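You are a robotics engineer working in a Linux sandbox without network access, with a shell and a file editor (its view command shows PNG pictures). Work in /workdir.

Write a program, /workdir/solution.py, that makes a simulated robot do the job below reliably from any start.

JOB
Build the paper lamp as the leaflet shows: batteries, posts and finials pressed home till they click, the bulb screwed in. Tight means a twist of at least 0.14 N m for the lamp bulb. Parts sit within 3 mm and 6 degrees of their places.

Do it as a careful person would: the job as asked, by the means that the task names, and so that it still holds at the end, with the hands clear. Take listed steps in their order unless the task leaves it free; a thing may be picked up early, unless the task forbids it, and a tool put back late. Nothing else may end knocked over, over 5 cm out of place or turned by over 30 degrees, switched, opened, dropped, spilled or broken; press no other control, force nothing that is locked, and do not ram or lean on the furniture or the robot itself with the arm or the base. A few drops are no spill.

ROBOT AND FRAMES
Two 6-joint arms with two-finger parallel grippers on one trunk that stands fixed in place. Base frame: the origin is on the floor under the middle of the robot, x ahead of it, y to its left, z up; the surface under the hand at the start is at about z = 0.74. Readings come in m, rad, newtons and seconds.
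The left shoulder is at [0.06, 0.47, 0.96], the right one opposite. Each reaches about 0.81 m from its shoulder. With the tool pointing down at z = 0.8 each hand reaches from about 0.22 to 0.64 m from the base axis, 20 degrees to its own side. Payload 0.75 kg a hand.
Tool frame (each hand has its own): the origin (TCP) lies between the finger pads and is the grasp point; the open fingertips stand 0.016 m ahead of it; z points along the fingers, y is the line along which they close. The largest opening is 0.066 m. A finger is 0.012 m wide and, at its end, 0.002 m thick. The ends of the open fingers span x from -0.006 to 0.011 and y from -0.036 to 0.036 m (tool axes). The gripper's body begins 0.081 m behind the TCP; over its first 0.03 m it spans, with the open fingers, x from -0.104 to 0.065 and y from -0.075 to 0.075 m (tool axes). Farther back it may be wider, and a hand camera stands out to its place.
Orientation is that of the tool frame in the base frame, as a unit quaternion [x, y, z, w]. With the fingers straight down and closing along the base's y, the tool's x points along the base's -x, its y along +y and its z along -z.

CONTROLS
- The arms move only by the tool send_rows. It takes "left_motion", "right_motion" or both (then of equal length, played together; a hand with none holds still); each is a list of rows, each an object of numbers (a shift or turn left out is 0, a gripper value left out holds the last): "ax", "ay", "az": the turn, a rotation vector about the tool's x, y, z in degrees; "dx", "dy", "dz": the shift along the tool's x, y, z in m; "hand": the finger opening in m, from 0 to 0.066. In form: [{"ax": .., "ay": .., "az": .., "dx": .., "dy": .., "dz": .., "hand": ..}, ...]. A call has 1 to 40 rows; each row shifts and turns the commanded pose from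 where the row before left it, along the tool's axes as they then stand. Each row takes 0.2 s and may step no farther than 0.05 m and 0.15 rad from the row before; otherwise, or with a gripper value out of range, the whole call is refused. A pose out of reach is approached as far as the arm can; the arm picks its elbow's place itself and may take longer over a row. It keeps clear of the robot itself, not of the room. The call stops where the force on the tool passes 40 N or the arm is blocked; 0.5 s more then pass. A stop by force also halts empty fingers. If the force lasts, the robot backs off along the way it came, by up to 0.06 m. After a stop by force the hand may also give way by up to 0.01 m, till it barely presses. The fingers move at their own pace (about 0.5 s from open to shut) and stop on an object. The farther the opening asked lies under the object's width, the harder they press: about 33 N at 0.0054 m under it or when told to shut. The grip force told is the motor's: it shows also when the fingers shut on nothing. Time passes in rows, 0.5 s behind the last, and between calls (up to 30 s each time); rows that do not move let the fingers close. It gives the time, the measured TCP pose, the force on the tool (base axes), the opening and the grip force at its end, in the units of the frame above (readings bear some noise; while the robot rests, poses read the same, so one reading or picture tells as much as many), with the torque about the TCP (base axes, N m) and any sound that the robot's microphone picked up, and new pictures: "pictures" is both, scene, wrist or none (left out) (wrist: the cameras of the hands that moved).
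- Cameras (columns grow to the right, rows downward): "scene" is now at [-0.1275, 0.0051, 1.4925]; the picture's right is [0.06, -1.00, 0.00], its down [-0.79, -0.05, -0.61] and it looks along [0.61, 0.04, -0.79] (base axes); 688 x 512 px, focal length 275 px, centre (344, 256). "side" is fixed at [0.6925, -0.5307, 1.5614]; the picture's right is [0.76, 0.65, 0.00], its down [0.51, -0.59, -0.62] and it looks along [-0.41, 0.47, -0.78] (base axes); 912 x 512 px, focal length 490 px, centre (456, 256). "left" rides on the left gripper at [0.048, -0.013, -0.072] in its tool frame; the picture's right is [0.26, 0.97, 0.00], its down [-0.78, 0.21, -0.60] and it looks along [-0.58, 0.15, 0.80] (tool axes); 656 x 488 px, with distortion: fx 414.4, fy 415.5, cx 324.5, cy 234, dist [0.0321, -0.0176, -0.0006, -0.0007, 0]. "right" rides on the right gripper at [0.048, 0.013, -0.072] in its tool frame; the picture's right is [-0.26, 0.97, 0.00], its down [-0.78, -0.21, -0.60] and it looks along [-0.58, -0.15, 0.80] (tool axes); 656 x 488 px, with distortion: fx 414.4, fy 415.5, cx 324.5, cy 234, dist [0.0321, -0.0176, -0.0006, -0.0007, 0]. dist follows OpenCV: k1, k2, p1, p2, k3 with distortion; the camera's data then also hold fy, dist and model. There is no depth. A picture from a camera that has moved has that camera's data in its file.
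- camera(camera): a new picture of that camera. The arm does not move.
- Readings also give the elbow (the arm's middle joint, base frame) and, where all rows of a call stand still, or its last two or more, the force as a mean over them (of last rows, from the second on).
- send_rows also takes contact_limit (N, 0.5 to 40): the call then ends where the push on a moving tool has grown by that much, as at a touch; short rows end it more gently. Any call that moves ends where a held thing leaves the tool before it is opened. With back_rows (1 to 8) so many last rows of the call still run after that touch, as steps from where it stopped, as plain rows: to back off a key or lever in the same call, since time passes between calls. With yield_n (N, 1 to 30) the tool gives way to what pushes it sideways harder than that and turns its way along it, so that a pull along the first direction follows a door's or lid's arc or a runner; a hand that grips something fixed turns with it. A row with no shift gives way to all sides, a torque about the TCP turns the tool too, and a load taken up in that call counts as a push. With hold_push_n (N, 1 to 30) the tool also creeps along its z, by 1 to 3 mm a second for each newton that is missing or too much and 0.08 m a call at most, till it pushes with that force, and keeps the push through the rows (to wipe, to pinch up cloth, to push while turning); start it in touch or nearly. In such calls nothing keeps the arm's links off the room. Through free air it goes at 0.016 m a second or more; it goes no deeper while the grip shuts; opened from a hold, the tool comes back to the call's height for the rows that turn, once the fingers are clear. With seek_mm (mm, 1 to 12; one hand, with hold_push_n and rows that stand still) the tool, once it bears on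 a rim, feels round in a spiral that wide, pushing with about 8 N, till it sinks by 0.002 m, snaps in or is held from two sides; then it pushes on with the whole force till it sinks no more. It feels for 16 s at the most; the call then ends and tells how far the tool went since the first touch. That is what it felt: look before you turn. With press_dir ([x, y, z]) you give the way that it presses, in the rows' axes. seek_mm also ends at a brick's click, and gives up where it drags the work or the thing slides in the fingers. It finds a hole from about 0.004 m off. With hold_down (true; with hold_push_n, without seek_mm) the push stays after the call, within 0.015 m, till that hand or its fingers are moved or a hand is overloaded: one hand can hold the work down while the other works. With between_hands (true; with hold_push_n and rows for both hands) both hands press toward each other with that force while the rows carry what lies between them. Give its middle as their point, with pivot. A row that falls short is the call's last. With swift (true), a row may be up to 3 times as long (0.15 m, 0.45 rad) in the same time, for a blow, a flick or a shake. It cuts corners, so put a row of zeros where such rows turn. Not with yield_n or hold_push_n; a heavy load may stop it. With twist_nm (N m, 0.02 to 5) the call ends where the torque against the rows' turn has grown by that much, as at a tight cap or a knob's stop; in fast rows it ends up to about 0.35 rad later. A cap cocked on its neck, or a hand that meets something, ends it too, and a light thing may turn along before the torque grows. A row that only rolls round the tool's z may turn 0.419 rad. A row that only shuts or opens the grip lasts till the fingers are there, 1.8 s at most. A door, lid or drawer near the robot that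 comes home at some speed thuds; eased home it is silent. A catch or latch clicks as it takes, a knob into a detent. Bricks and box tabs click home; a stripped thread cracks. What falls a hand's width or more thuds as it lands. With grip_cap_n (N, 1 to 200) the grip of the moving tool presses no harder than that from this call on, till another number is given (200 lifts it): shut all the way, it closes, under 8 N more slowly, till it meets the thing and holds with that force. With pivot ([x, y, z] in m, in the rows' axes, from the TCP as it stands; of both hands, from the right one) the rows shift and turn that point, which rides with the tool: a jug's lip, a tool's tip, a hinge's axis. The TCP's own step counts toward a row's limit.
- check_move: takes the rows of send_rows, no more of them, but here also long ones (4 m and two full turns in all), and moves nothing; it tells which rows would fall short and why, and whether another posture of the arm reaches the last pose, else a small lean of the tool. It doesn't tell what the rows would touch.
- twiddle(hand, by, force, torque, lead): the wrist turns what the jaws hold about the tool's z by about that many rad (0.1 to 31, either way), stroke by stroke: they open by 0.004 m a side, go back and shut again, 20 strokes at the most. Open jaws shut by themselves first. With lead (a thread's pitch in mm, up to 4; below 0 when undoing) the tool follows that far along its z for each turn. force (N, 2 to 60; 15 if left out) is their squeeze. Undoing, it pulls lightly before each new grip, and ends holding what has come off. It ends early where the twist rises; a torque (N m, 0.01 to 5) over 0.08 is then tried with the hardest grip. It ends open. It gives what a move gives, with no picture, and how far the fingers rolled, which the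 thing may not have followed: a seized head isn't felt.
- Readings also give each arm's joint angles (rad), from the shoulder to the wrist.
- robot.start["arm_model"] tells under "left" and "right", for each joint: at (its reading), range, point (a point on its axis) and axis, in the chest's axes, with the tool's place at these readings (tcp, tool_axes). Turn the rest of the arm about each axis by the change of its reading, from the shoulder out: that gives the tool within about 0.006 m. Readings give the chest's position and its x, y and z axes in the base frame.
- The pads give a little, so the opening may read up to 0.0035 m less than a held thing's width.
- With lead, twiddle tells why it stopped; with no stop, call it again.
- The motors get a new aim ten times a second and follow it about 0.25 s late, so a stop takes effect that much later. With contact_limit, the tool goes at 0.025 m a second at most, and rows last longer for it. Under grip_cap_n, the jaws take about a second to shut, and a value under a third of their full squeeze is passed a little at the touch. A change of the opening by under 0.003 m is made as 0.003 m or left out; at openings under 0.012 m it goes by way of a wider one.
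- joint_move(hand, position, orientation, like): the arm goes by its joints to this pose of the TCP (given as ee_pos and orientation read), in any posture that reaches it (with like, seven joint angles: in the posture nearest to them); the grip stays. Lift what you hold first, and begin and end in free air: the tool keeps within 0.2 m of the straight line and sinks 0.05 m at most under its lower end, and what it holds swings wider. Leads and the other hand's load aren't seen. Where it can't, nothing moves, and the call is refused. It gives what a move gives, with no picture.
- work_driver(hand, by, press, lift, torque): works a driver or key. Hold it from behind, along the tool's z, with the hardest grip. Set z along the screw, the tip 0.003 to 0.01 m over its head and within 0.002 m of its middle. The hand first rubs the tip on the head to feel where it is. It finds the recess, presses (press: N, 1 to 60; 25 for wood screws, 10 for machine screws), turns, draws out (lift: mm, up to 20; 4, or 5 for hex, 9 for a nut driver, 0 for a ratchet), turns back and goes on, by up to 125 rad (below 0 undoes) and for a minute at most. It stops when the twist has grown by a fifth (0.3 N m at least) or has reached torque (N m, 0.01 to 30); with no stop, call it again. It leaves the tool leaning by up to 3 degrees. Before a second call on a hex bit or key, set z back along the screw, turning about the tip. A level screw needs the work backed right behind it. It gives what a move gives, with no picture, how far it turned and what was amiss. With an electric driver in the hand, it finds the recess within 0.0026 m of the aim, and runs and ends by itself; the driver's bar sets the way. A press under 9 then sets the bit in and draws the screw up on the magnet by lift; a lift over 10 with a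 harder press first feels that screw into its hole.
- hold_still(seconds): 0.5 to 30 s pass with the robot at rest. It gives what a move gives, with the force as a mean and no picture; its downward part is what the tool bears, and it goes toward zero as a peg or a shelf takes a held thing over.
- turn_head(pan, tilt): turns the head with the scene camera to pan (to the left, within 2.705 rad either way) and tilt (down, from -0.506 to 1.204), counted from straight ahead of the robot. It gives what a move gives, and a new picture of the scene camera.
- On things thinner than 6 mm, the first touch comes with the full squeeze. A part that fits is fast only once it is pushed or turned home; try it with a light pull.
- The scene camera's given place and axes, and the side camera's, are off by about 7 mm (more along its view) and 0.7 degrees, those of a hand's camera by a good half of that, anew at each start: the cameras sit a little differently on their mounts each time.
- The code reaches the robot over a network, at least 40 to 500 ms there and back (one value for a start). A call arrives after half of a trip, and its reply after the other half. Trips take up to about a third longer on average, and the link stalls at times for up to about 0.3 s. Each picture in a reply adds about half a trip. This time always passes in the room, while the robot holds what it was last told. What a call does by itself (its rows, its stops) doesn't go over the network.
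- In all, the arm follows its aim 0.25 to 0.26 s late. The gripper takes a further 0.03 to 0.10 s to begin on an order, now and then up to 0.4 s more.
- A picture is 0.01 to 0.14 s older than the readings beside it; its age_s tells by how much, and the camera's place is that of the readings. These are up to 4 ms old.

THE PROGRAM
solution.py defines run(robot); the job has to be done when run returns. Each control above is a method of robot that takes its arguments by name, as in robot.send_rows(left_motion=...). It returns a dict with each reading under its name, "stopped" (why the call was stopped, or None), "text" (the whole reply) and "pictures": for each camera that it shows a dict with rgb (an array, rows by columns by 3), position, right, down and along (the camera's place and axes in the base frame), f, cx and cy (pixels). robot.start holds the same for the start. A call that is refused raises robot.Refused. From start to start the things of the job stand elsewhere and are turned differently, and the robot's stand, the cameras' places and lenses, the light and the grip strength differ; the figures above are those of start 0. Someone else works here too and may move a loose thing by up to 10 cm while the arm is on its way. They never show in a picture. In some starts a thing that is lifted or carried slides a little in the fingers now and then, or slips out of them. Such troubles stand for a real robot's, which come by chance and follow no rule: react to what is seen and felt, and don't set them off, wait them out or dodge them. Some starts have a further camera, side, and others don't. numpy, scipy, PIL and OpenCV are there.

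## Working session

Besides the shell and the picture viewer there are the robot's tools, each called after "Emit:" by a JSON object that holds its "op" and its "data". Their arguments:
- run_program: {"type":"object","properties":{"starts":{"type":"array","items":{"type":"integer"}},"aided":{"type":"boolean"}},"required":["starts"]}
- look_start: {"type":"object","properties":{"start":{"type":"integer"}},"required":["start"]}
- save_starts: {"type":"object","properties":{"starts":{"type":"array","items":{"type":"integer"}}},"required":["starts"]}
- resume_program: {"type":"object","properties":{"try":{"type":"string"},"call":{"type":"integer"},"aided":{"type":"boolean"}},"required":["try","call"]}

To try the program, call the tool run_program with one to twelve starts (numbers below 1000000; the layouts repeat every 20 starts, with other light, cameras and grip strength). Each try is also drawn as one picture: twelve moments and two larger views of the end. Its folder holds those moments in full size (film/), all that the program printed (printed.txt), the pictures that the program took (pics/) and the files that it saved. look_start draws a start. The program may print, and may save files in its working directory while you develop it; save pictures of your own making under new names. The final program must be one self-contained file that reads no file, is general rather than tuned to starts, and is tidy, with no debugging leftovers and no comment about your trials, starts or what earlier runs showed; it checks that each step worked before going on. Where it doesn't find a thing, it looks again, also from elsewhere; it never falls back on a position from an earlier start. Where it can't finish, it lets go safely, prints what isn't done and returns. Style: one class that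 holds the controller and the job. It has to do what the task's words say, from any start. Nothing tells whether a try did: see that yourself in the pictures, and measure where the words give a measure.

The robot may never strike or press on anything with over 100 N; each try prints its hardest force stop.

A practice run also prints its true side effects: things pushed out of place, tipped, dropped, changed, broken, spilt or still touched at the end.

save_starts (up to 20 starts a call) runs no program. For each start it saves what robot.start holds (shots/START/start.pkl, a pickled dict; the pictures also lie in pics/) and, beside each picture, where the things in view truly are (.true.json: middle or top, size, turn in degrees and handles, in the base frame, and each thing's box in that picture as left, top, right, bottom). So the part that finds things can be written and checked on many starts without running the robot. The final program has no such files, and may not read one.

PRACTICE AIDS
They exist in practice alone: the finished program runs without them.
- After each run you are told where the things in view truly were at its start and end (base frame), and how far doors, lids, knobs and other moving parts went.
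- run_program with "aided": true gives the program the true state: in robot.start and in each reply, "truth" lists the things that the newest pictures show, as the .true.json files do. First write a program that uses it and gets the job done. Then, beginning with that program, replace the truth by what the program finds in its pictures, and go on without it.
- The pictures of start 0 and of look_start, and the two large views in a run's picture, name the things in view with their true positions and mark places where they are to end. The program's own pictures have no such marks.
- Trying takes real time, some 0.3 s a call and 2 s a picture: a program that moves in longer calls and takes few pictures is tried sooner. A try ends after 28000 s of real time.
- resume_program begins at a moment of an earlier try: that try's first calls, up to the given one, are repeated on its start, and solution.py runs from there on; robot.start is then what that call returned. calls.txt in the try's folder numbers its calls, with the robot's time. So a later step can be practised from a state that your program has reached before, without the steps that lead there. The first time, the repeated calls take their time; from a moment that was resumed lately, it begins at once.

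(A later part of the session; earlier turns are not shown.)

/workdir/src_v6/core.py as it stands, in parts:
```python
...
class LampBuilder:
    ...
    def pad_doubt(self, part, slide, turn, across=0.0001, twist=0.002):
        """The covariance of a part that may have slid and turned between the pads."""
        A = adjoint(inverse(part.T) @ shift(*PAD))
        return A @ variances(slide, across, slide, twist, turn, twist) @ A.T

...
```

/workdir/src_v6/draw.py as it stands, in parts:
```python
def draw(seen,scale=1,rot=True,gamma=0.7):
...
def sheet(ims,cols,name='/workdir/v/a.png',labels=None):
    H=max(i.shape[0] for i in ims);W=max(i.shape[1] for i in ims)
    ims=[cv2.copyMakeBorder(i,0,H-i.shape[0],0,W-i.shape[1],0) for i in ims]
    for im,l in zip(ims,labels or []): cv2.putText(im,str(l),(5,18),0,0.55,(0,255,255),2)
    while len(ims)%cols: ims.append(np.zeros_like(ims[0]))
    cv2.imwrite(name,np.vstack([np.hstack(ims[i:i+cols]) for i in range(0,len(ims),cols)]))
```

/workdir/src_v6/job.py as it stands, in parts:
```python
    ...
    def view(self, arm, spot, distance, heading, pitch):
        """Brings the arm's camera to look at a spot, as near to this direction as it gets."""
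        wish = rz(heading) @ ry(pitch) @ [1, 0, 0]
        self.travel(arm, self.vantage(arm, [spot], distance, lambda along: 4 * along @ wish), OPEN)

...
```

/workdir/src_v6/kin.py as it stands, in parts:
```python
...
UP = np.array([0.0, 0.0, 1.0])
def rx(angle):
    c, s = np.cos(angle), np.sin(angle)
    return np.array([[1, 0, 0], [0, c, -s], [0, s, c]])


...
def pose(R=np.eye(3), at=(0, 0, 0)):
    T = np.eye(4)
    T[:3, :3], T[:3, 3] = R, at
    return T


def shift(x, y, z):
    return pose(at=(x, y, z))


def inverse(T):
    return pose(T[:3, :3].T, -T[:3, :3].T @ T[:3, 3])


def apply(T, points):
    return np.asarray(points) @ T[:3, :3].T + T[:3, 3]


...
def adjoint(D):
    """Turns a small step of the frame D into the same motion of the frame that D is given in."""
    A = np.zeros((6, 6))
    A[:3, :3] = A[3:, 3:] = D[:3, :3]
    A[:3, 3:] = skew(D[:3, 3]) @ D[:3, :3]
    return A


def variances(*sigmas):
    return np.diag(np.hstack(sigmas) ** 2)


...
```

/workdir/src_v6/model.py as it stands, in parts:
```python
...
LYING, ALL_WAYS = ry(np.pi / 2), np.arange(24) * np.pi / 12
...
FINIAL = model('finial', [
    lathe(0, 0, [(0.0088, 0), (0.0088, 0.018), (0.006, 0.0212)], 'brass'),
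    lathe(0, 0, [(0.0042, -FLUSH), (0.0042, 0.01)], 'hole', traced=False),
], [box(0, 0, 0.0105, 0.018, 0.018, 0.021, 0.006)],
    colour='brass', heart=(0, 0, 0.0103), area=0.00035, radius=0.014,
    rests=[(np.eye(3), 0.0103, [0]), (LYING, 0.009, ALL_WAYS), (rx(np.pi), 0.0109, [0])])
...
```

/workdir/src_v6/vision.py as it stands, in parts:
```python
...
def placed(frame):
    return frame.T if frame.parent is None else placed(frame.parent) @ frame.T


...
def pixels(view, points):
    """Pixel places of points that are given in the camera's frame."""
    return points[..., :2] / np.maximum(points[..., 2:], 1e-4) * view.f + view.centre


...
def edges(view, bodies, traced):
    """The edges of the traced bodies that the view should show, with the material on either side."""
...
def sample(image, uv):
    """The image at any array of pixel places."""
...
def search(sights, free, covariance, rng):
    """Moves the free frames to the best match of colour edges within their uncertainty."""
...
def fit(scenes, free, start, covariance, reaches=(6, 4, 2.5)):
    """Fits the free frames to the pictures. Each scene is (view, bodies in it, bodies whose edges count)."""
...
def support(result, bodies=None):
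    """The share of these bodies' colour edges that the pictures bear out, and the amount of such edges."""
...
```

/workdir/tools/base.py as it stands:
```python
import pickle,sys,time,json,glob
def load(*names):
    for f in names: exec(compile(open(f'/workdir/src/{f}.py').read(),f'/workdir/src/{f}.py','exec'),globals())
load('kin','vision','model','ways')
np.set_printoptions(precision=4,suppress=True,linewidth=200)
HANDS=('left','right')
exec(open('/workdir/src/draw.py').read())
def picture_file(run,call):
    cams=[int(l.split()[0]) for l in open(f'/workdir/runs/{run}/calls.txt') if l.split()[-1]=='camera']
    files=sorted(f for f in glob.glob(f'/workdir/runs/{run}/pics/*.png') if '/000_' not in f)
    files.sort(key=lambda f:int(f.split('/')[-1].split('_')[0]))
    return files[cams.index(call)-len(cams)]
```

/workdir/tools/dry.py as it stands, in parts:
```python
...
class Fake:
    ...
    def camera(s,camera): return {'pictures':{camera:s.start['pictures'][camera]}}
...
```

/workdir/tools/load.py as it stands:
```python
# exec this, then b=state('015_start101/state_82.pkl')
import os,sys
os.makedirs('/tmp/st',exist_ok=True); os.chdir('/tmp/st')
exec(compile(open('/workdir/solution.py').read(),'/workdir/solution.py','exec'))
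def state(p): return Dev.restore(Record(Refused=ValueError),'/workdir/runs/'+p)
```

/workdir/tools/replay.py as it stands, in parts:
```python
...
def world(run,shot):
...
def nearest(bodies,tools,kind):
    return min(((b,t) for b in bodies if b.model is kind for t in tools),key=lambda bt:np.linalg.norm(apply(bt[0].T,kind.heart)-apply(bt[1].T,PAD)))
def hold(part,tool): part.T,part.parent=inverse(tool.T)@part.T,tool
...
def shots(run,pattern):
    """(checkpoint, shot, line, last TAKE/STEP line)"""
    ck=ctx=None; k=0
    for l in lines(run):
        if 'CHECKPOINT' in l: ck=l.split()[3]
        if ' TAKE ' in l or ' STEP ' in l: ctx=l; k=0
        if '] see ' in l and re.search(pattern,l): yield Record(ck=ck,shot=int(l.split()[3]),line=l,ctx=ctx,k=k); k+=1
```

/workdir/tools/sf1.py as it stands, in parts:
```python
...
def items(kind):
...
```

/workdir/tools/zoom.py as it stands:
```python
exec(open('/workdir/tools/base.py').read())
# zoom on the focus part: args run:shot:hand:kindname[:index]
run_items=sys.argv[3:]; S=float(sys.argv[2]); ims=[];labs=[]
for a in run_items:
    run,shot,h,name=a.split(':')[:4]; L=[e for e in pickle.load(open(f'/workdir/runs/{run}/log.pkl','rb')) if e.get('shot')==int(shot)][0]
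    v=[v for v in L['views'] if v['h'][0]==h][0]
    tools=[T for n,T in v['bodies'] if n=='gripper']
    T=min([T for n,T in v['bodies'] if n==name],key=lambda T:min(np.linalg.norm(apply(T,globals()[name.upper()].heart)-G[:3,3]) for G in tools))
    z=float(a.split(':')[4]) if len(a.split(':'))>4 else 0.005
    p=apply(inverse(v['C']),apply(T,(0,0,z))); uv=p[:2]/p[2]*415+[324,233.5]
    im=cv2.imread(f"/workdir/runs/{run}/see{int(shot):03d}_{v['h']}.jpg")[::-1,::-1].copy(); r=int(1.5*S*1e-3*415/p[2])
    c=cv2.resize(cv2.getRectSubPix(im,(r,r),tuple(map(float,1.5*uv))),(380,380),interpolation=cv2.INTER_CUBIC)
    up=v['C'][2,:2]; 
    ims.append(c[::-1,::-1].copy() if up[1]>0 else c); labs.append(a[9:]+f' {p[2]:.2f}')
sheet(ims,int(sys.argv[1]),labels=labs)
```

```bash
cd /workdir && cat > /tmp/t3.py <<'EOF'
exec(open('/workdir/tools/replay.py').read())
def bore(view,T):
    seen=inverse(placed(view.camera))@T; eye=inverse(seen)[:3,3]-FINIAL.heart; e=eye[2]/np.linalg.norm(eye)
    circle,end=np.c_[np.cos(ALL_WAYS),np.sin(ALL_WAYS),0*ALL_WAYS],UP*0.0212*(eye[2]>0)
    m,r=(np.median(sample(view.tone,pixels(view,apply(seen,end+r*circle)))[:,2]) for r in (0.002,0.0053))
    return f'{e:+.1f}:{r-m:+.2f}'
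rng=np.random.default_rng(0); flip=shift(0,0,0.0212)@pose(rx(np.pi))
for run in sorted(r.split('/')[-1] for r in glob.glob('/workdir/runs/022_*')):
    print(run)
    for s in shots(run,' finial '):
        if s.ctx and (('STEP put_in' in s.ctx and s.k==0) or ('TAKE finial' in s.ctx and s.k==2)):
            views,bodies,tools=world(run,s.shot); part,tool=nearest(bodies,tools,FINIAL); hold(part,tool); T0=part.T
            scenes=[(v,v.bodies,[part]) for v in views]; res=[]
            bs=[v.h[0]+bore(v,placed(part)) for v in views]
            for T in (T0,T0@flip):
                part.T=T; doubt=LampBuilder.pad_doubt(None,part,0.001,0.03,0.0003,0.012)
                res.append('%.2f/%d'%support(fit(scenes,[part],[T.copy()],doubt),[part]))
            print(' ',s.shot,'lift' if 'TAKE' in s.ctx else 'watch',*bs,*res,end='\n' if 'STEP' in s.ctx else ' |',flush=True)
EOF
python3 /tmp/t3.py
```

```text
022_start203
  203 lift r+0.7:+0.06 0.72/61 0.10/62 |  208 lift l+0.6:-0.02 0.80/53 0.36/62 |  209 watch l+0.6:-0.02 r+0.4:-0.00 0.84/72 0.37/80
  218 lift r+0.1:-0.18 0.00/60 0.00/62 |  219 watch r+1.0:-0.01 0.85/30 0.86/30
  226 lift r+0.1:+0.00 0.75/54 0.39/58 |  227 watch l+0.3:+0.09 r+0.2:+0.09 0.74/82 0.35/81
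  235 lift r+1.0:-0.05 0.65/57 0.42/54 |  237 watch l+0.3:-0.11 r+1.0:+0.05 0.51/84 0.58/81
  245 lift r-0.5:-0.15 0.55/65 0.28/60 |  246 watch l+0.2:+0.58 r-0.4:+0.02 0.39/98 0.19/87
  263 watch l+0.3:+0.13 r-0.5:+0.12 0.38/98 0.18/91
  285 lift r-0.3:+0.54 0.41/54 0.27/53 |  286 watch l+0.3:-0.12 r-0.3:+1.96 0.67/92 0.31/90
022_start206
  170 lift r+0.0:+0.14 0.78/43 0.57/40 |  171 watch l+0.3:+0.01 r+0.0:+0.24 0.81/77 0.50/70
  177 lift r+0.3:-0.10 0.75/42 0.31/43 |  178 watch l+0.4:+0.10 r+0.3:+0.11 0.83/71 0.39/72
  186 lift r+0.3:-0.03 0.74/46 0.31/49 |  187 watch l+0.3:-0.25 r+0.3:+0.08 0.82/74 0.36/76
  194 lift r+0.6:+0.01 0.79/53 0.67/63 |  195 watch l+0.3:+0.02 r+0.6:+0.03 0.66/76 0.30/81
022_start208
  199 lift r+0.2:+0.17 0.72/53 0.43/52 |  200 watch l+0.3:-0.24 r+0.2:+0.05 0.73/80 0.40/80
  209 lift r+0.6:-0.02 0.81/57 0.59/68 |  214 lift r+0.6:-0.00 0.61/57 0.08/66 |  215 watch l+0.4:+0.04 r+0.6:+0.13 0.66/74 0.37/85
  222 lift r+0.4:+0.02 0.69/52 0.28/60 |  223 watch l+0.4:-0.04 r+0.4:+0.16 0.81/74 0.37/80
  231 lift r-0.6:+1.01 0.81/70 0.14/63 |  232 watch l+0.3:-0.08 r-0.6:+0.95 0.65/106 0.25/93
022_start209
  192 lift r+0.1:+0.10 0.77/52 0.32/50 |  193 watch l+0.2:-0.39 r+0.2:-0.20 0.81/74 0.43/78
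  202 lift r+0.4:+0.03 0.89/48 0.34/52 |  203 watch l+0.3:+0.00 r+0.4:+0.02 0.82/71 0.39/76
  211 lift r+0.5:+0.03 0.82/53 0.23/58 |  212 watch l+0.3:-0.20 r+0.5:+0.10 0.77/80 0.33/86
  220 lift r-0.1:+0.12 0.86/41 0.55/40 |  221 watch l+0.3:-0.19 r-0.0:+0.08 0.86/74 0.51/69
022_start210
  174 watch r+0.9:+0.01 0.82/40 0.81/41
  215 lift r+0.8:-0.03 0.68/66 0.47/64 |  220 lift l+0.6:-0.02 0.63/58 0.09/67 |  221 watch l+0.6:+0.02 r+0.4:+0.05 0.76/80 0.37/86
  231 lift r+0.2:-0.10 0.78/51 0.45/52 |  232 watch l+0.2:+0.01 r+0.2:+0.16 0.81/73 0.47/73
  241 lift r+0.3:-0.02 0.62/50 0.14/49 |  242 watch l+0.3:-0.12 r+0.3:-0.02 0.79/78 0.42/79
  250 lift r+1.0:-0.02 0.94/50 0.54/50 |  251 watch l+0.3:-0.02 r+1.0:-0.06 0.66/73 0.69/75
022_start211
  220 lift r+0.1:-0.06 0.76/57 0.29/60 |  221 watch l+0.3:-0.23 r+0.1:+0.07 0.86/88 0.40/90
  229 lift r+0.4:+0.01 0.73/53 0.30/57 |  230 watch l+0.4:+1.05 r+0.4:+0.02 0.76/82 0.37/83
  237 lift r+0.4:+0.01 0.74/54 0.24/59 |  238 watch l+0.4:-0.05 r+0.4:+0.02 0.73/78 0.38/84
  246 lift r+0.9:+0.12 0.65/58 0.38/55 |  247 watch l+0.3:-0.02 r+0.9:-0.09 0.59/83 0.51/85
022_start212
  195 lift r+0.9:-0.01 0.78/54 0.74/54 |  200 lift l+0.5:-0.04 0.80/55 0.25/59 |  201 watch l+0.5:-0.04 r+0.3:+0.04 0.65/68 0.19/74
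  208 lift r+0.2:-0.14 0.75/50 0.43/50 |  209 watch l+0.2:+0.02 r+0.2:+0.14 0.82/71 0.48/72
  217 lift r+0.8:+0.05 0.98/36 1.00/31 |  224 lift r+0.5:+0.02 0.78/53 0.16/55 |  225 watch l+0.3:+0.11 r+0.5:+0.09 0.70/73 0.40/75
  232 lift r+0.6:-0.03 0.45/57 0.11/64 |  233 watch l+0.4:+0.07 r+0.6:+0.02 0.76/70 0.62/80
022_start214
  210 lift r+0.9:-0.44 0.74/50 0.66/50 |  215 lift l+0.6:-0.03 0.56/60 0.14/69 |  216 watch l+0.6:+0.01 r+0.4:-0.02 0.76/78 0.34/87
  225 lift r+0.2:-0.02 0.69/44 0.44/43 |  231 lift r+0.2:-0.03 0.79/42 0.66/41 |  232 watch l+0.4:+0.07 r+0.2:-0.02 0.84/66 0.57/65
  245 lift r+0.4:-0.13 0.79/45 0.33/48 |  246 watch l+0.2:-0.02 r+0.4:+0.10 0.86/67 0.42/71
  255 lift r+0.2:-0.20 0.24/41 0.33/40 |  257 watch l+0.3:-0.28 r+0.2:-0.06 0.57/70 0.25/64
  279 watch l+0.3:-0.27 r+0.1:+0.01 0.48/68 0.30/59
  302 lift r-0.2:+0.32 0.54/37 0.33/37 |  308 lift r+0.7:+0.02 0.87/49 0.18/51 |  309 watch l+0.2:-0.17 r+0.7:+0.02 0.67/79 0.34/77
022_start216
  195 lift r+1.0:-0.02 0.82/47 0.49/47 |  200 lift l+0.6:+0.05 0.81/58 0.64/65 |  201 watch l+0.6:-0.02 r+0.3:+0.02 0.70/75 0.25/83
  208 lift r+0.2:+0.05 0.71/51 0.45/53 |  209 watch l+0.3:+0.19 r+0.2:+0.38 0.79/81 0.43/79
  217 lift r+0.2:-0.15 0.63/51 0.44/50 |  218 watch l+0.4:-0.15 r+0.2:+0.10 0.71/76 0.50/77
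  226 lift r+0.6:-0.02 0.73/61 0.27/67 |  227 watch l+0.4:+0.01 r+0.6:+0.06 0.60/73 0.27/82
022_start217
  211 lift r+1.0:-0.07 0.74/52 0.54/49 |  216 lift l+1.0:-0.10 0.85/53 0.50/50 |  217 watch l+1.0:-0.02 r+0.3:-0.06 0.70/76 0.45/73
  226 lift r+0.2:-0.23 0.79/49 0.42/47 |  227 watch l+0.4:-0.08 r+0.2:+0.10 0.84/69 0.54/65
  235 lift r+1.0:-0.03 0.66/48 0.44/48 |  236 watch l+0.3:+0.88 r+1.0:+0.04 0.63/85 0.51/82
  245 lift r+0.6:+0.03 0.84/60 0.66/66 |  246 watch l+0.4:+0.01 r+0.6:-0.02 0.59/74 0.47/82
022_start218
  255 lift r+0.2:-0.02 0.70/51 0.25/51 |  256 watch l+0.3:+0.11 r+0.2:+0.22 0.83/88 0.36/80
  265 lift r+0.5:+0.03 0.77/58 0.26/64 |  266 watch l+0.4:-0.17 r+0.5:+0.04 0.80/83 0.37/84
  275 lift r+0.8:+0.05 0.00/35 0.00/31 |  281 lift r+0.7:+0.02 0.81/63 0.14/62 |  282 watch l+0.3:+0.16 r+0.7:+0.06 0.56/75 0.17/81
  291 lift r+0.7:-0.03 0.09/64 0.07/61 |  293 watch l+0.4:-0.02 r+0.7:+0.04 0.55/86 0.36/90
```

```bash
cd /workdir && python3 tools/zoom.py 4 50 022_start203:243:r:finial:0.01 022_start203:244:r:finial:0.01 022_start203:245:r:finial:0.01 022_start203:246:l:finial:0.01 022_start214:253:r:finial:0.01 022_start214:254:r:finial:0.01 022_start214:256:r:finial:0.01 022_start214:257:l:finial:0.01; awk -F'[][ ]' '$2>=940 && $2<=965' runs/022_start203/dev.txt | cut -c1-230 | grep -vE "REPLY|CHECK"; echo; awk -F'[][ ]' '$2>=925 && $2<=1002' runs/022_start214/dev.txt | cut -c1-230 | grep -vE "REPLY|CHECK"
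```

```text
[941 1695] see 240 l [0.1, 0.0, 0.1, -0.2, -0.1, 0.1] r [0.3, 0.1, 0.2, -0.1, -0.4, -0.2] 0.77/1215 finial 0.49/85 [-0.0, 0.0, -0.1, 1.1, -0.2, 0.0]
[941 1695] rival 0.4871 85.39 0.5147 84.61 [ 0.   0.  -0.1  0.7 -0.9 -0. ]
[941 1695] misfit finial [ 0.3 -0.4  2.7] [ 5.  4. -0.]
[942 1698] pressed 12 [8.3, 13.6, 18.5] [0.05, -0.3, -0.04] True
[945 1700] see 241 l [0.0, -0.0, 0.0, -0.1, -0.1, 0.1] r [0.1, -0.0, -0.0, 0.0, -0.2, -0.1] 0.77/1198 finial 0.46/85 [-0.1, -0.1, 0.2, 1.7, -0.6, -0.0]
[945 1700] rival 0.4616 85.83 0.5185 83.76 [ -0.2  -0.4   1.6 -14.4   7.9   0. ]
[945 1700] misfit finial [-0.2 -0.2  0.3] [13.  7. 10.]
[950 1705] see 242 l [0.1, -0.0, -0.0, -0.1, -0.0, 0.1] r [0.1, 0.1, 0.3, 0.1, 0.4, 0.0] 0.78/1436 finial 0.60/102 [-0.9, 0.0, 2.4, -3.1, -4.4, -0.1]
[950 1705] rival 0.5986 102.9 0.6156 104.2 [ 0.  -0.   0.2 -4.8 -5.  -9.1]
[950 1705] misfit finial [-0.6 -0.4 -0. ] [5. 5. 9.]
[950 1705] DONE finial
[950 1705] TAKE finial [-0.1562 -0.4396  0.0001] right z [ 0.9975  0.     -0.0707] at [0.001  0.     0.0114] put_in 2.645
[954 1717] see 243 r [-0.0, -0.4, -0.3, 0.2, -0.6, 0.7] 0.81/114 finial 0.69/41 [-0.0, 0.1, 0.1, 3.8, 7.3, -1.0]
[954 1717] guesses finial [-0.1545 -0.4225  0.0049] False [-0.1 -1.  -0. ] 475 0.38 [ 0. -0.  1.] 474 0.40 [0.1 1.  0. ] 367 0.37
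[956 1719] see 244 r [-0.0, 0.0, -0.1, -0.0, -0.2, 0.0] 0.79/51 finial 0.77/46 [-0.2, 0.0, 0.0, -0.8, 9.3, -2.4]
[959 1723] at part right [ 0.5132  0.7492 -0.2776]
[960 1724] closed 0.0165
[961 1725] lift 0.015 [ 0.4346 -0.5413 14.9509] [-0.2, -1.5, -9.3]
[962 1727] lift 0.03 [ 0.692  -0.3054 30.1968] [-2.5, 0.7, -10.2]
[963 1727] see 245 r [0.0, -0.1, 0.0, 0.0, 0.0, 0.2] 0.67/94 finial 0.53/65 [-0.7, -0.1, -1.5, -0.6, 10.8, 0.2]
[963 1727] rival 0.528 65.66 0.5968 67.03 [-0.6  0.1 -0.4  0.6 12.1 -0.1]
[963 1727] STEP put_in right 1.845 0

[925 1553] see 238 l [-0.1, 0.0, 0.0, 0.2, 0.1, -0.0] r [0.2, 0.0, 0.1, 0.0, 0.1, 0.0] 0.68/555 finial 0.62/61 [0.1, -0.0, -0.1, 1.0, 0.8, -0.1]
[925 1553] rival 0.62 61.8 0.6151 61.28 [ 0.  -0.   0.   0.1  1.1  0.1]
[925 1553] misfit finial [0.8 1.  7.6] [ 2. -2. -2.]
[926 1555] pressed 5 [-6.8, -8.2, 5.6] [0.09, -0.07, 0.02] False
[929 1556] see 239 l [-0.1, 0.1, -0.0, 0.2, -0.1, -0.1] r [-0.1, 0.0, 0.1, 0.0, -0.0, 0.1] 0.70/565 finial 0.71/64 [-0.1, 0.0, -0.0, 3.5, 6.3, -0.1]
[929 1556] rival 0.7133 64.4 0.7074 64.47 [-0.2  0.1  0.1  7.9 13.5  0.1]
[929 1556] misfit finial [1.3 0.  1.4] [ -5. -10.   1.]
[930 1559] pressed 12 [11.0, 10.8, 20.6] [-0.23, 0.16, -0.12] True
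[933 1560] see 240 l [-0.1, 0.1, -0.0, 0.2, 0.1, -0.2] r [-0.0, 0.0, 0.1, -0.1, 0.1, 0.0] 0.66/562 finial 0.51/65 [-0.2, 0.1, 0.2, 3.1, 5.6, -0.0]
[933 1560] rival 0.5118 65.84 0.488 65.6 [-0.1  0.1 -0.   3.   5.1  0. ]
[933 1560] misfit finial [0.6 0.4 0.2] [-7. -6.  7.]
[938 1564] see 241 l [-0.1, 0.2, -0.0, -0.2, 0.3, 0.1] r [-0.1, -0.1, 0.1, -0.4, 0.7, -0.1] 0.79/633 finial 0.85/84 [-1.1, 0.1, 1.5, 0.8, -1.2, 0.0]
[938 1564] rival 0.8455 84.04 0.852 84.15 [-0.2  0.1  0.1  8.  10.5 -5.1]
[938 1564] misfit finial [0.6 0.3 0.3] [ -9. -10.   6.]
[938 1564] DONE finial
[938 1564] TAKE finial [-0.1075 -0.4575  0.0048] right z [ 0.9975  0.     -0.0707] at [0.001  0.     0.0114] put_in 3.436
[942 1578] see 242 r [-0.0, 0.3, 0.3, -0.6, 0.7, -0.3] 0.63/120 finial 0.45/46 [0.5, -0.9, -3.0, 4.3, 3.1, 0.3]
[942 1578] guesses finial [-0.1129 -0.4526  0.0166] True [-0.  0. -1.] 423 0.75 [-0.  0.  1.] 414 0.77 [-0.5  0.9 -0. ] 286 0.45
[942 1578] SETBACK the finial lies another way round than it seemed
[942 1578] TAKE finial [-0.0768 -0.3162  0.0007] right z [-0.5579  0.3221 -0.7648] at [-0.0006  0.0003  0.0107] put_in 3.268
[944 1584] see 243 r [0.6, 0.0, 0.0, -0.9, 0.6, 0.9] 0.80/193 finial 0.99/52 [-0.1, 0.2, -0.3, 3.6, 3.0, -0.2]
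[944 1584] guesses finial [-0.0772 -0.3157  0.0002] True [ 0. -0.  1.] 882 0.99 [ 0.7 -0.7 -0. ] 564 0.52 [-0.  0. -1.] 538 0.78
[946 1586] see 244 r [0.1, 0.1, 0.1, -0.3, 0.4, 0.3] 0.78/127 finial 1.00/54 [-0.3, -0.1, -0.1, 0.9, 2.5, -1.6]
[948 1589] at part right [ 0.2962 -0.0638  1.5132]
[949 1590] closed 0.0168
[950 1591] lift 0.015 [-0.1173 -1.3091 14.1627] [13.3, 4.6, -9.3]
[951 1592] lift 0.03 [-0.2197 -0.3297 29.334 ] [19.1, 5.1, -9.0]
[952 1592] see 245 r [0.4, -0.1, -0.0, 0.2, 0.3, -0.4] 0.80/191 finial 0.78/45 [0.7, -0.6, -0.5, 0.1, 3.3, -0.0]
[952 1592] STEP put_in right 1.479 0
[957 1605] see 246 l [0.1, 0.3, -0.3, -0.3, 1.1, 0.1] r [0.3, 0.0, 0.2, 0.2, 0.2, 0.6] 0.81/1382 finial 0.85/67 [0.4, -0.1, 0.0, -6.3, -11.5, -0.1]
[957 1605] base share 0.9681 84.63
[957 1605] misfit finial [-0.   0.2 35.3] [ -5. -12.   1.]
[960 1607] see 247 l [-0.0, 0.0, 0.0, -0.3, 0.3, -0.1] r [0.2, 0.1, -0.2, -0.1, -0.1, 0.2] 0.82/1348 finial 0.76/73 [-0.0, 0.0, -0.0, -1.0, -1.2, -0.1]
[960 1607] misfit finial [-0.9  0.2 20.4] [2. 0. 3.]
[963 1611] see 248 l [-0.1, 0.0, -0.1, -0.4, 0.2, 0.0] r [0.1, 0.2, -0.1, -0.1, 0.1, -0.3] 0.82/1294 finial 0.64/71 [0.2, -0.1, 0.1, -9.2, -14.7, -0.1]
[963 1611] rival 0.6443 71.24 0.7059 71.32 [  0.5  -0.3   0.  -19.6 -35.1  -0. ]
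[963 1611] misfit finial [-2.   0.7  8. ] [-13.  -9.   1.]
[964 1614] pressed 5 [-9.5, -13.2, 4.9] [0.1, 0.02, 0.02] False
[967 1615] see 249 l [-0.0, 0.0, 0.1, -0.2, 0.2, 0.0] r [-0.0, 0.1, -0.1, -0.1, 0.1, -0.2] 0.81/1293 finial 0.64/70 [0.3, -0.1, 0.0, -9.1, -15.2, -0.1]
[967 1615] rival 0.6396 70.37 0.6677 70.08 [  0.4  -0.2   0.  -13.  -23.   -0. ]
[967 1615] misfit finial [-0.2 -0.6  1.5] [-33. -42.   3.]
[968 1618] pressed 12 [-14.1, -19.0, 14.7] [0.44, -0.23, -0.11] True
[971 1619] see 250 l [-0.0, -0.2, 0.1, 0.1, 0.2, 0.1] r [0.1, -0.0, 0.1, 0.1, 0.1, -0.0] 0.80/1301 finial 0.51/68 [-0.0, 0.0, 0.9, 3.5, 5.6, -0.0]
[971 1619] rival 0.5106 68.91 0.5053 71.16 [-0.3  0.2  0.2 19.8 34.9  0.2]
[971 1619] misfit finial [ 0.3 -0.8  0.1] [-40. -52.   3.]
[976 1624] see 251 l [0.0, -0.1, 0.1, 0.0, 0.1, 0.0] r [0.2, -0.0, -0.1, -0.1, -0.2, 0.2] 0.81/1422 finial 0.67/90 [-0.9, 0.3, 0.9, 0.3, 1.2, -0.2]
[976 1624] rival 0.6691 90.86 0.679 93.81 [-0.7  0.5  0.  41.5 61.7 -3.4]
[976 1624] misfit finial [ 0.7 -0.9  0.2] [-42. -62.   3.]
[976 1624] DONE finial
[976 1624] TAKE finial [-0.1127 -0.4525  0.0166] right z [-0.193  -0.7203  0.6663] at [-0.0002 -0.0007  0.0122] lay_down -0.3733
[980 1639] see 252 r [-0.1, -0.0, -0.2, -0.4, 0.6, 0.0] 0.78/389 finial 0.91/50 [-0.3, 1.0, 2.8, -14.9, 4.2, 0.7]
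[980 1639] guesses finial [-0.1125 -0.4573 -0.0038] False [0. 0. 1.] 499 0.47 [ 0.1 -1.   0. ] 467 0.47 [-0. -0. -1.] 324 0.37
[980 1639] SETBACK the finial lies another way round than it seemed
[980 1639] TAKE finial [-0.1125 -0.4573 -0.0038] right z [-0.2027  0.7566 -0.6216] at [-0.0002  0.0008  0.0109] put_in 4.112
[982 1641] see 253 r [0.0, 0.0, -0.1, 0.0, 0.4, -0.5] 0.73/373 finial 0.57/31 [-0.0, -1.2, -1.9, -4.1, 10.5, -0.7]
[982 1641] guesses finial [-0.1139 -0.4503  0.0049] False [ 0.2 -1.   0. ] 425 0.43 [-0. -0.  1.] 421 0.36 [ 0.  0. -1.] 287 0.35
[984 1643] see 254 r [0.1, -0.1, -0.1, -0.0, 0.6, -0.2] 0.68/290 finial 0.59/26 [-0.1, 1.1, -1.2, 2.1, -1.2, 3.5]
[985 1645] at part right [-0.4491 -0.3445 -0.3603]
[986 1646] closed 0.0168
[987 1647] lift 0.015 [ 0.9792  0.7084 15.8727] [11.4, -2.5, -11.1]
[988 1649] lift 0.03 [-0.2353  1.0086 30.4301] [11.4, -1.6, -10.7]
[989 1649] see 255 r [-0.1, 0.1, -0.1, -0.3, -0.5, 0.1] 0.64/195 finial 0.24/41 [-0.0, 0.1, -0.2, 0.1, -0.0, -0.0]
[989 1649] rival 0.2438 41.23 0.3948 39.98 [ -1.    3.7  -1.7 -66.1 -17.6   0. ]
[989 1649] rival 0.2438 41.23 0.4902 36.89 [-2.8 10.3 -2.6 37.8 10.2  0. ]
[989 1649] JUMP
[989 1649] see 256 r [-0.0, 0.0, -0.1, -0.1, -0.0, 0.0] 0.65/220 finial 0.51/36 [-0.1, 0.1, -0.0, 0.5, 0.1, -0.0]
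[989 1649] STEP put_in right 2.209 0
[994 1663] see 257 l [-0.9, 0.3, -0.1, 0.6, 0.3, 0.9] r [0.7, 0.0, -0.3, -0.9, 0.0, 0.9] 0.72/1093 finial 0.47/70 [1.4, -5.3, 3.7, 0.7, 0.3, 0.1]
[994 1663] rival 0.4717 70.49 0.57 70.65 [  0.2  -0.6   0.1 -21.7  -5.9  -0.1]
[994 1663] base share 0 0
[994 1663] misfit finial [ 1.4 -4.4 35.2] [-2.  1.  1.]
[997 1666] see 258 l [-0.1, 0.1, -0.1, 0.2, 0.4, 0.4] r [0.1, -0.0, -0.2, -0.6, 0.1, 0.2] 0.72/1062 finial 0.47/71 [0.1, -0.2, 0.1, -3.4, -1.4, -0.0]
[997 1666] rival 0.4708 71.16 0.3988 76.9 [  0.1  -0.6  -0.8 -30.4  -7.6   0. ]
[997 1666] misfit finial [-0.7  1.4 20.4] [-0.  0.  1.]
[1000 1668] see 259 l [-0.1, 0.1, 0.1, 0.3, 0.2, 0.0] r [0.0, 0.0, 0.1, -0.2, -0.1, -0.0] 0.71/1057 finial 0.42/69 [0.0, -0.1, -0.1, -5.8, -1.7, -0.0]
[1000 1668] rival 0.4161 69.91 0.4027 74.55 [ 0.  -0.1 -1.9 -2.4 -0.5  0. ]
[1000 1668] rival 0.4161 69.91 0.4008 75.44 [  0.1  -0.2  -1.9 -16.8  -4.4   0.1]
[1000 1668] misfit finial [-0.8  1.  17.8] [-9.  1.  1.]
```

View /workdir/v/a.png

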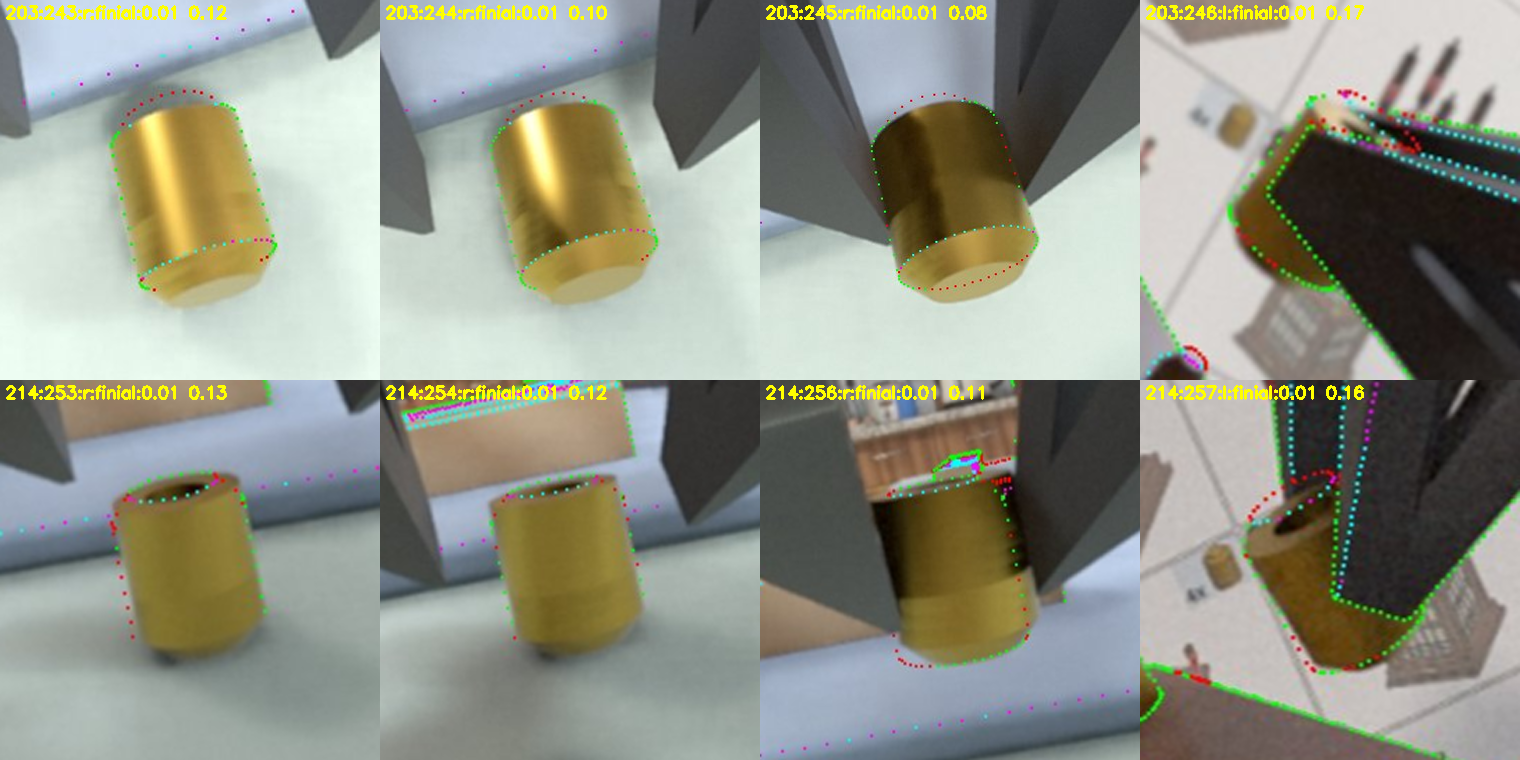

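```bash
cd /workdir && cat > /tmp/t4.py <<'EOF'
exec(open('/workdir/tools/replay.py').read())
rng=np.random.default_rng(0); flip=shift(0,0,0.0212)@pose(rx(np.pi)); ims=[]
for run,shot in (('022_start203',243),('022_start203',244),('022_start214',242),('022_start214',252),('022_start214',253),('022_start214',254),('022_start214',243)):
    views,bodies,tools=world(run,shot); part,tool=nearest(bodies,tools,FINIAL); T0=part.T; v=views[0]; scenes=[(v,v.bodies,[part])]; out=[]
    for T in (T0,T0@flip):
        best=None
        for k in range(4):
            part.T=T; A=adjoint(inverse(T)@pose(at=apply(T,FINIAL.heart))); doubt=A@variances(0.003,0.003,0.004,0.04,0.04,0.1)@A.T
            search([edges(*s) for s in scenes],[part],doubt,rng); r=fit(scenes,[part],[T.copy()],doubt); sh,am=support(r,[part])
            if best is None or sh>best[0]: best=sh,am,apply(part.T,FINIAL.heart),part.T[:3,2],draw(r.sights[0],1.0),pixels(v,apply(inverse(v.camera.T)@part.T,FINIAL.heart))
        out.append('%.2f/%d'%best[:2]+f' {best[2]} {best[3].round(2)}'); ims.append(cv2.resize(cv2.getRectSubPix(best[4],(140,140),tuple(map(float,np.array([655,487])-best[5]))),None,fx=2.4,fy=2.4,interpolation=cv2.INTER_CUBIC))
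    print(run,shot,' | '.join(out))
sheet(ims,4)
EOF
cat src/draw.py; python3 /tmp/t4.py; grep -h -A3 '"brass finial"' shots/*/pics/*scene.true.json | head -0; python3 - <<'EOF'
import json,glob
S=set()
for f in glob.glob('/workdir/shots/*/pics/*.true.json'):
    for t in json.load(open(f))['things']:
        if t['name']=='brass finial' and t['centre'][2]<0.758: S.add((f.split('/')[3],tuple(t['centre']),t['tilt']))
print(sorted(S))
EOF
```

```text
def draw(seen,scale=1,rot=True,gamma=0.7):
    im=(255*(seen.view.rgb[...,::-1]/255.)**gamma).astype('u1').copy()
    im=cv2.resize(im,None,fx=scale,fy=scale,interpolation=cv2.INTER_CUBIC if scale>1 else cv2.INTER_AREA)
    uv,_=project(seen,[]); good=getattr(seen,'good',np.zeros(len(uv)))
    for (u,v),g,d in zip((uv+0.5)*scale-0.5,good,seen.differs):
        c=((0,255,0) if d else (255,255,0)) if g>0.3 else ((0,0,255) if d else (255,0,255))
        iu,iv=int(round(u)),int(round(v))
        if 0<=iu<im.shape[1]-1 and 0<=iv<im.shape[0]-1: im[iv:iv+1+(scale>1.2),iu:iu+1+(scale>1.2)]=c
    return im[::-1,::-1].copy() if rot else im
def sheet(ims,cols,name='/workdir/v/a.png',labels=None):
    H=max(i.shape[0] for i in ims);W=max(i.shape[1] for i in ims)
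    ims=[cv2.copyMakeBorder(i,0,H-i.shape[0],0,W-i.shape[1],0) for i in ims]
    for im,l in zip(ims,labels or []): cv2.putText(im,str(l),(5,18),0,0.55,(0,255,255),2)
    while len(ims)%cols: ims.append(np.zeros_like(ims[0]))
    cv2.imwrite(name,np.vstack([np.hstack(ims[i:i+cols]) for i in range(0,len(ims),cols)]))
022_start203 243 0.72/39 [-0.1553 -0.4293  0.0002] [0.1  0.99 0.01] | 0.97/44 [-0.1555 -0.4316 -0.0002] [-0.11 -0.99 -0.01]
022_start203 244 0.77/46 [-0.1553 -0.4293  0.0004] [ 0.1   0.99 -0.  ] | 0.95/49 [-0.1555 -0.4316 -0.0001] [-0.1  -0.99 -0.  ]
022_start214 242 0.46/46 [-0.1118 -0.4516  0.004 ] [-0.7   0.72 -0.01] | 0.27/47 [-0.1117 -0.4516  0.0035] [ 0.7  -0.71  0.01]
022_start214 252 0.99/34 [-0.113  -0.4532  0.0033] [ 0. -0. -1.] | 0.80/32 [-0.113  -0.4532  0.0036] [ 0. -0.  1.]
022_start214 253 0.56/31 [-0.1124 -0.4578  0.0043] [0.02 0.01 1.  ] | 0.92/46 [-0.1126 -0.4548  0.0035] [-0.01 -0.02 -1.  ]
022_start214 254 0.77/25 [-0.1128 -0.4562  0.0031] [0.01 0.   1.  ] | 0.90/29 [-0.1128 -0.4557  0.0032] [-0.01 -0.01 -1.  ]
022_start214 243 0.99/51 [-0.0771 -0.3159  0.0106] [ 0. -0.  1.] | 0.82/54 [-0.0767 -0.3162  0.0084] [-0.    0.01 -1.  ]
[]
```

View /workdir/v/a.png

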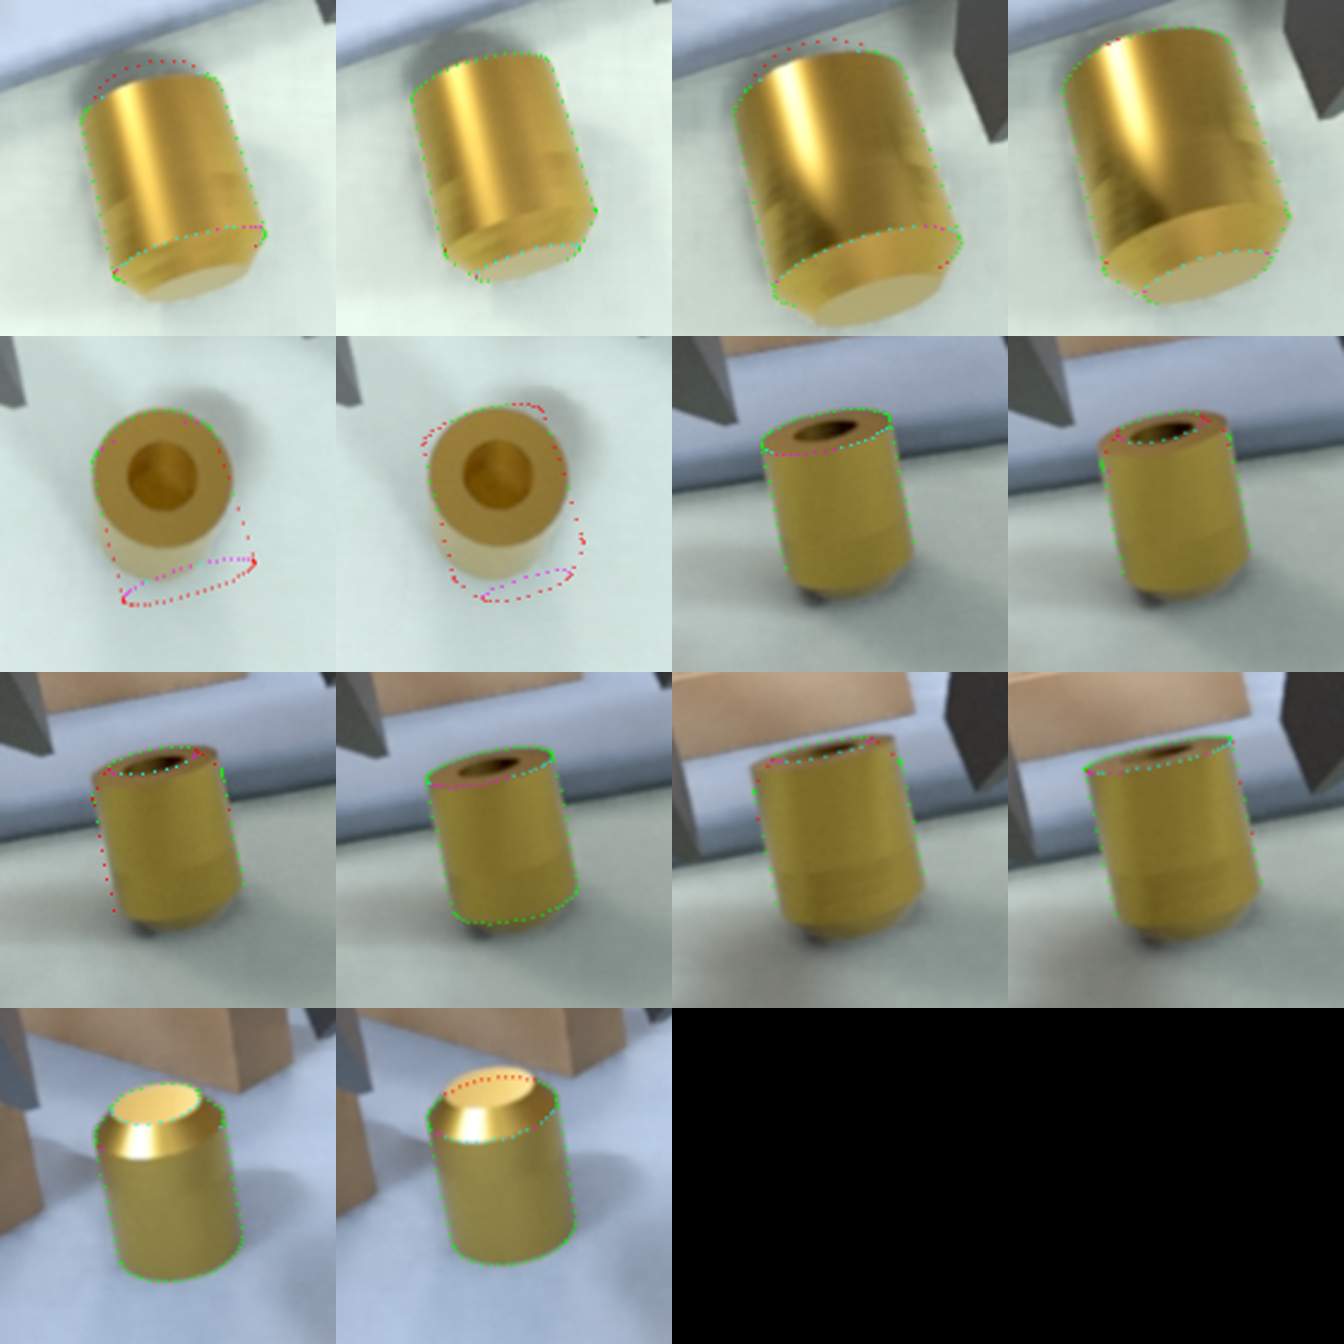

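```bash
cd /workdir && python3 - <<'EOF'
import json,glob,collections
S=collections.defaultdict(set)
for f in glob.glob('/workdir/shots/*/pics/*.true.json')+glob.glob('/workdir/start*/pics/*.true.json'):
    for t in json.load(open(f))['things']:
        S[t['name']].add((round(t['centre'][2],4),tuple(t['size']),t['tilt']))
for k,v in S.items(): print(k,sorted(v)[:8])
EOF
ls runs/022_start203 | grep -v -E "^see|^state"; grep -h "guesses finial" runs/022*/dev.txt runs/020*/dev.txt | awk '{gsub(/[][]/," "); if ($6<-0.41) print}' | cut -c1-150 | head -40
```

```text
paper panel [(0.816, (0.108, 0.005, 0.134), 2)]
top frame [(0.767, (0.152, 0.152, 0.012), 0)]
lamp roof [(0.771, (0.098, 0.098, 0.044), 0)]
lamp battery [(0.756, (0.014, 0.014, 0.05), 90)]
lamp bulb [(0.765, (0.04, 0.04, 0.07), 73), (0.769, (0.04, 0.04, 0.07), 89), (0.784, (0.04, 0.04, 0.07), 0)]
corner post [(0.837, (0.02, 0.02, 0.175), 0)]
brass finial [(0.759, (0.018, 0.018, 0.021), 0)]
calls.txt
dev.txt
film
film.png
log.pkl
pics
printed.txt
solution.py
 43 73  guesses finial  -0.1575 -0.438   0.005   True  0.1 1.  0.   521 0.85  -0.1 -1.  -0.   496 0.98  -0. -0.  1.  393 0.64
 954 1717  guesses finial  -0.1545 -0.4225  0.0049  False  -0.1 -1.  -0.   475 0.38   0. -0.  1.  474 0.40  0.1 1.  0.   367 0.37
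 46 80  guesses finial   0.1347 -0.5467 -0.004   False  0. 0. 1.  455 0.00  -1.  -0.1  0.   440 0.01   0. -0. -1.  365 0.28
 15 20  guesses finial   0.0101 -0.4131  0.0089  False  0. 1. 0.  47 0.00  -0. -1.  0.  -13 0.00  -0.  0. -1.  -51 0.00
 46 73  guesses finial   0.1087 -0.5456 -0.004   False  -0.  0.  1.  451 0.00  -1.  -0.1  0.   447 0.00   0. -0. -1.  357 0.19
 46 73  guesses finial   0.0091 -0.4333  0.0051  True  -0.1  1.   0.   607 0.85   0.1 -1.  -0.   563 0.81  -0. -0.  1.  381 0.58
 863 1422  guesses finial   0.0101 -0.4209  0.0048  True   0.1 -1.   0.   573 0.68  -0.1  1.   0.   489 0.49  -0.  0.  1.  472 0.40
 866 1432  guesses finial   0.0091 -0.4192  0.0048  False   0.1 -1.  -0.   533 0.49  -0.1  1.   0.   529 0.53  0. 0. 1.  427 0.30
 15 20  guesses finial  -0.1114 -0.4387  0.0171  True  -0. -0. -1.  505 0.96  0. 0. 1.  486 0.84  0.1 1.  0.   469 0.79
 585 956  guesses finial  -0.1073 -0.4578  0.005   True  -0.7  0.7  0.   761 0.96  -0. -0. -1.  660 0.94   0.7 -0.7 -0.   482 0.95
 942 1578  guesses finial  -0.1129 -0.4526  0.0166  True  -0.  0. -1.  423 0.75  -0.  0.  1.  414 0.77  -0.5  0.9 -0.   286 0.45
 980 1639  guesses finial  -0.1125 -0.4573 -0.0038  False  0. 0. 1.  499 0.47   0.1 -1.   0.   467 0.47  -0. -0. -1.  324 0.37
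 982 1641  guesses finial  -0.1139 -0.4503  0.0049  False   0.2 -1.   0.   425 0.43  -0. -0.  1.  421 0.36   0.  0. -1.  287 0.35
 187 331  guesses finial  -0.0514 -0.547  -0.004   False   0. -0.  1.  490 0.00  -1.  -0.2  0.   486 0.00  -0.  0. -1.  339 0.01
 208 378  guesses finial  -0.0487 -0.5483 -0.004   False  -0.  0.  1.  505 0.00  -1.  -0.2  0.   500 0.00   0.  0. -1.  346 0.00
 208 378  guesses finial   0.0445 -0.5362  0.005   False  -1.  -0.2 -0.   545 0.27  0. 0. 1.  372 0.26  1.  0.2 0.   354 0.23
 15 23  guesses finial  -0.1156 -0.4136  0.0089  False  -0.6  0.8  0.   266 0.00   0.6 -0.8 -0.   185 0.00  -0. -0.  1.  90 0.00
 46 78  guesses finial  -0.121  -0.4178  0.0049  True   0. -1.  0.  680 0.98  -0.  1. -0.  599 0.82   0. -0.  1.  465 0.56
 744 1277  guesses finial  -0.1208 -0.4188  0.0047  False   0.1 -1.   0.   707 0.60  0. 0. 1.  526 0.37  -0.1  1.   0.   465 0.53
 805 1249  guesses finial  -0.1027 -0.4114  0.0212  False   0. -0. -1.  -282 0.00  -1. -0.  0.  -317 0.00   1. -0.  0.  -324 0.00
 2951 5218  guesses finial  -0.1114 -0.4441 -0.0042  False  0. 0. 1.  89 0.00  0.2 1.  0.   83 0.00  -0. -0. -1.  61 0.00
 2953 5221  guesses finial  -0.1171 -0.4577  0.005   True  0.5 0.9 0.   540 0.83  -0. -0. -1.  485 0.93  -0. -0.  1.  422 0.87
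 2955 5226  guesses finial  -0.1118 -0.4504 -0.0039  True  -0.  0.  1.  465 1.00   0.  0. -1.  438 0.89  -0.4  0.9 -0.   233 0.21
 2957 5234  guesses finial  -0.1155 -0.4462  0.0051  False   0.6 -0.8 -0.   383 0.42  -0.  0.  1.  362 0.32   0. -0. -1.  348 0.46
```

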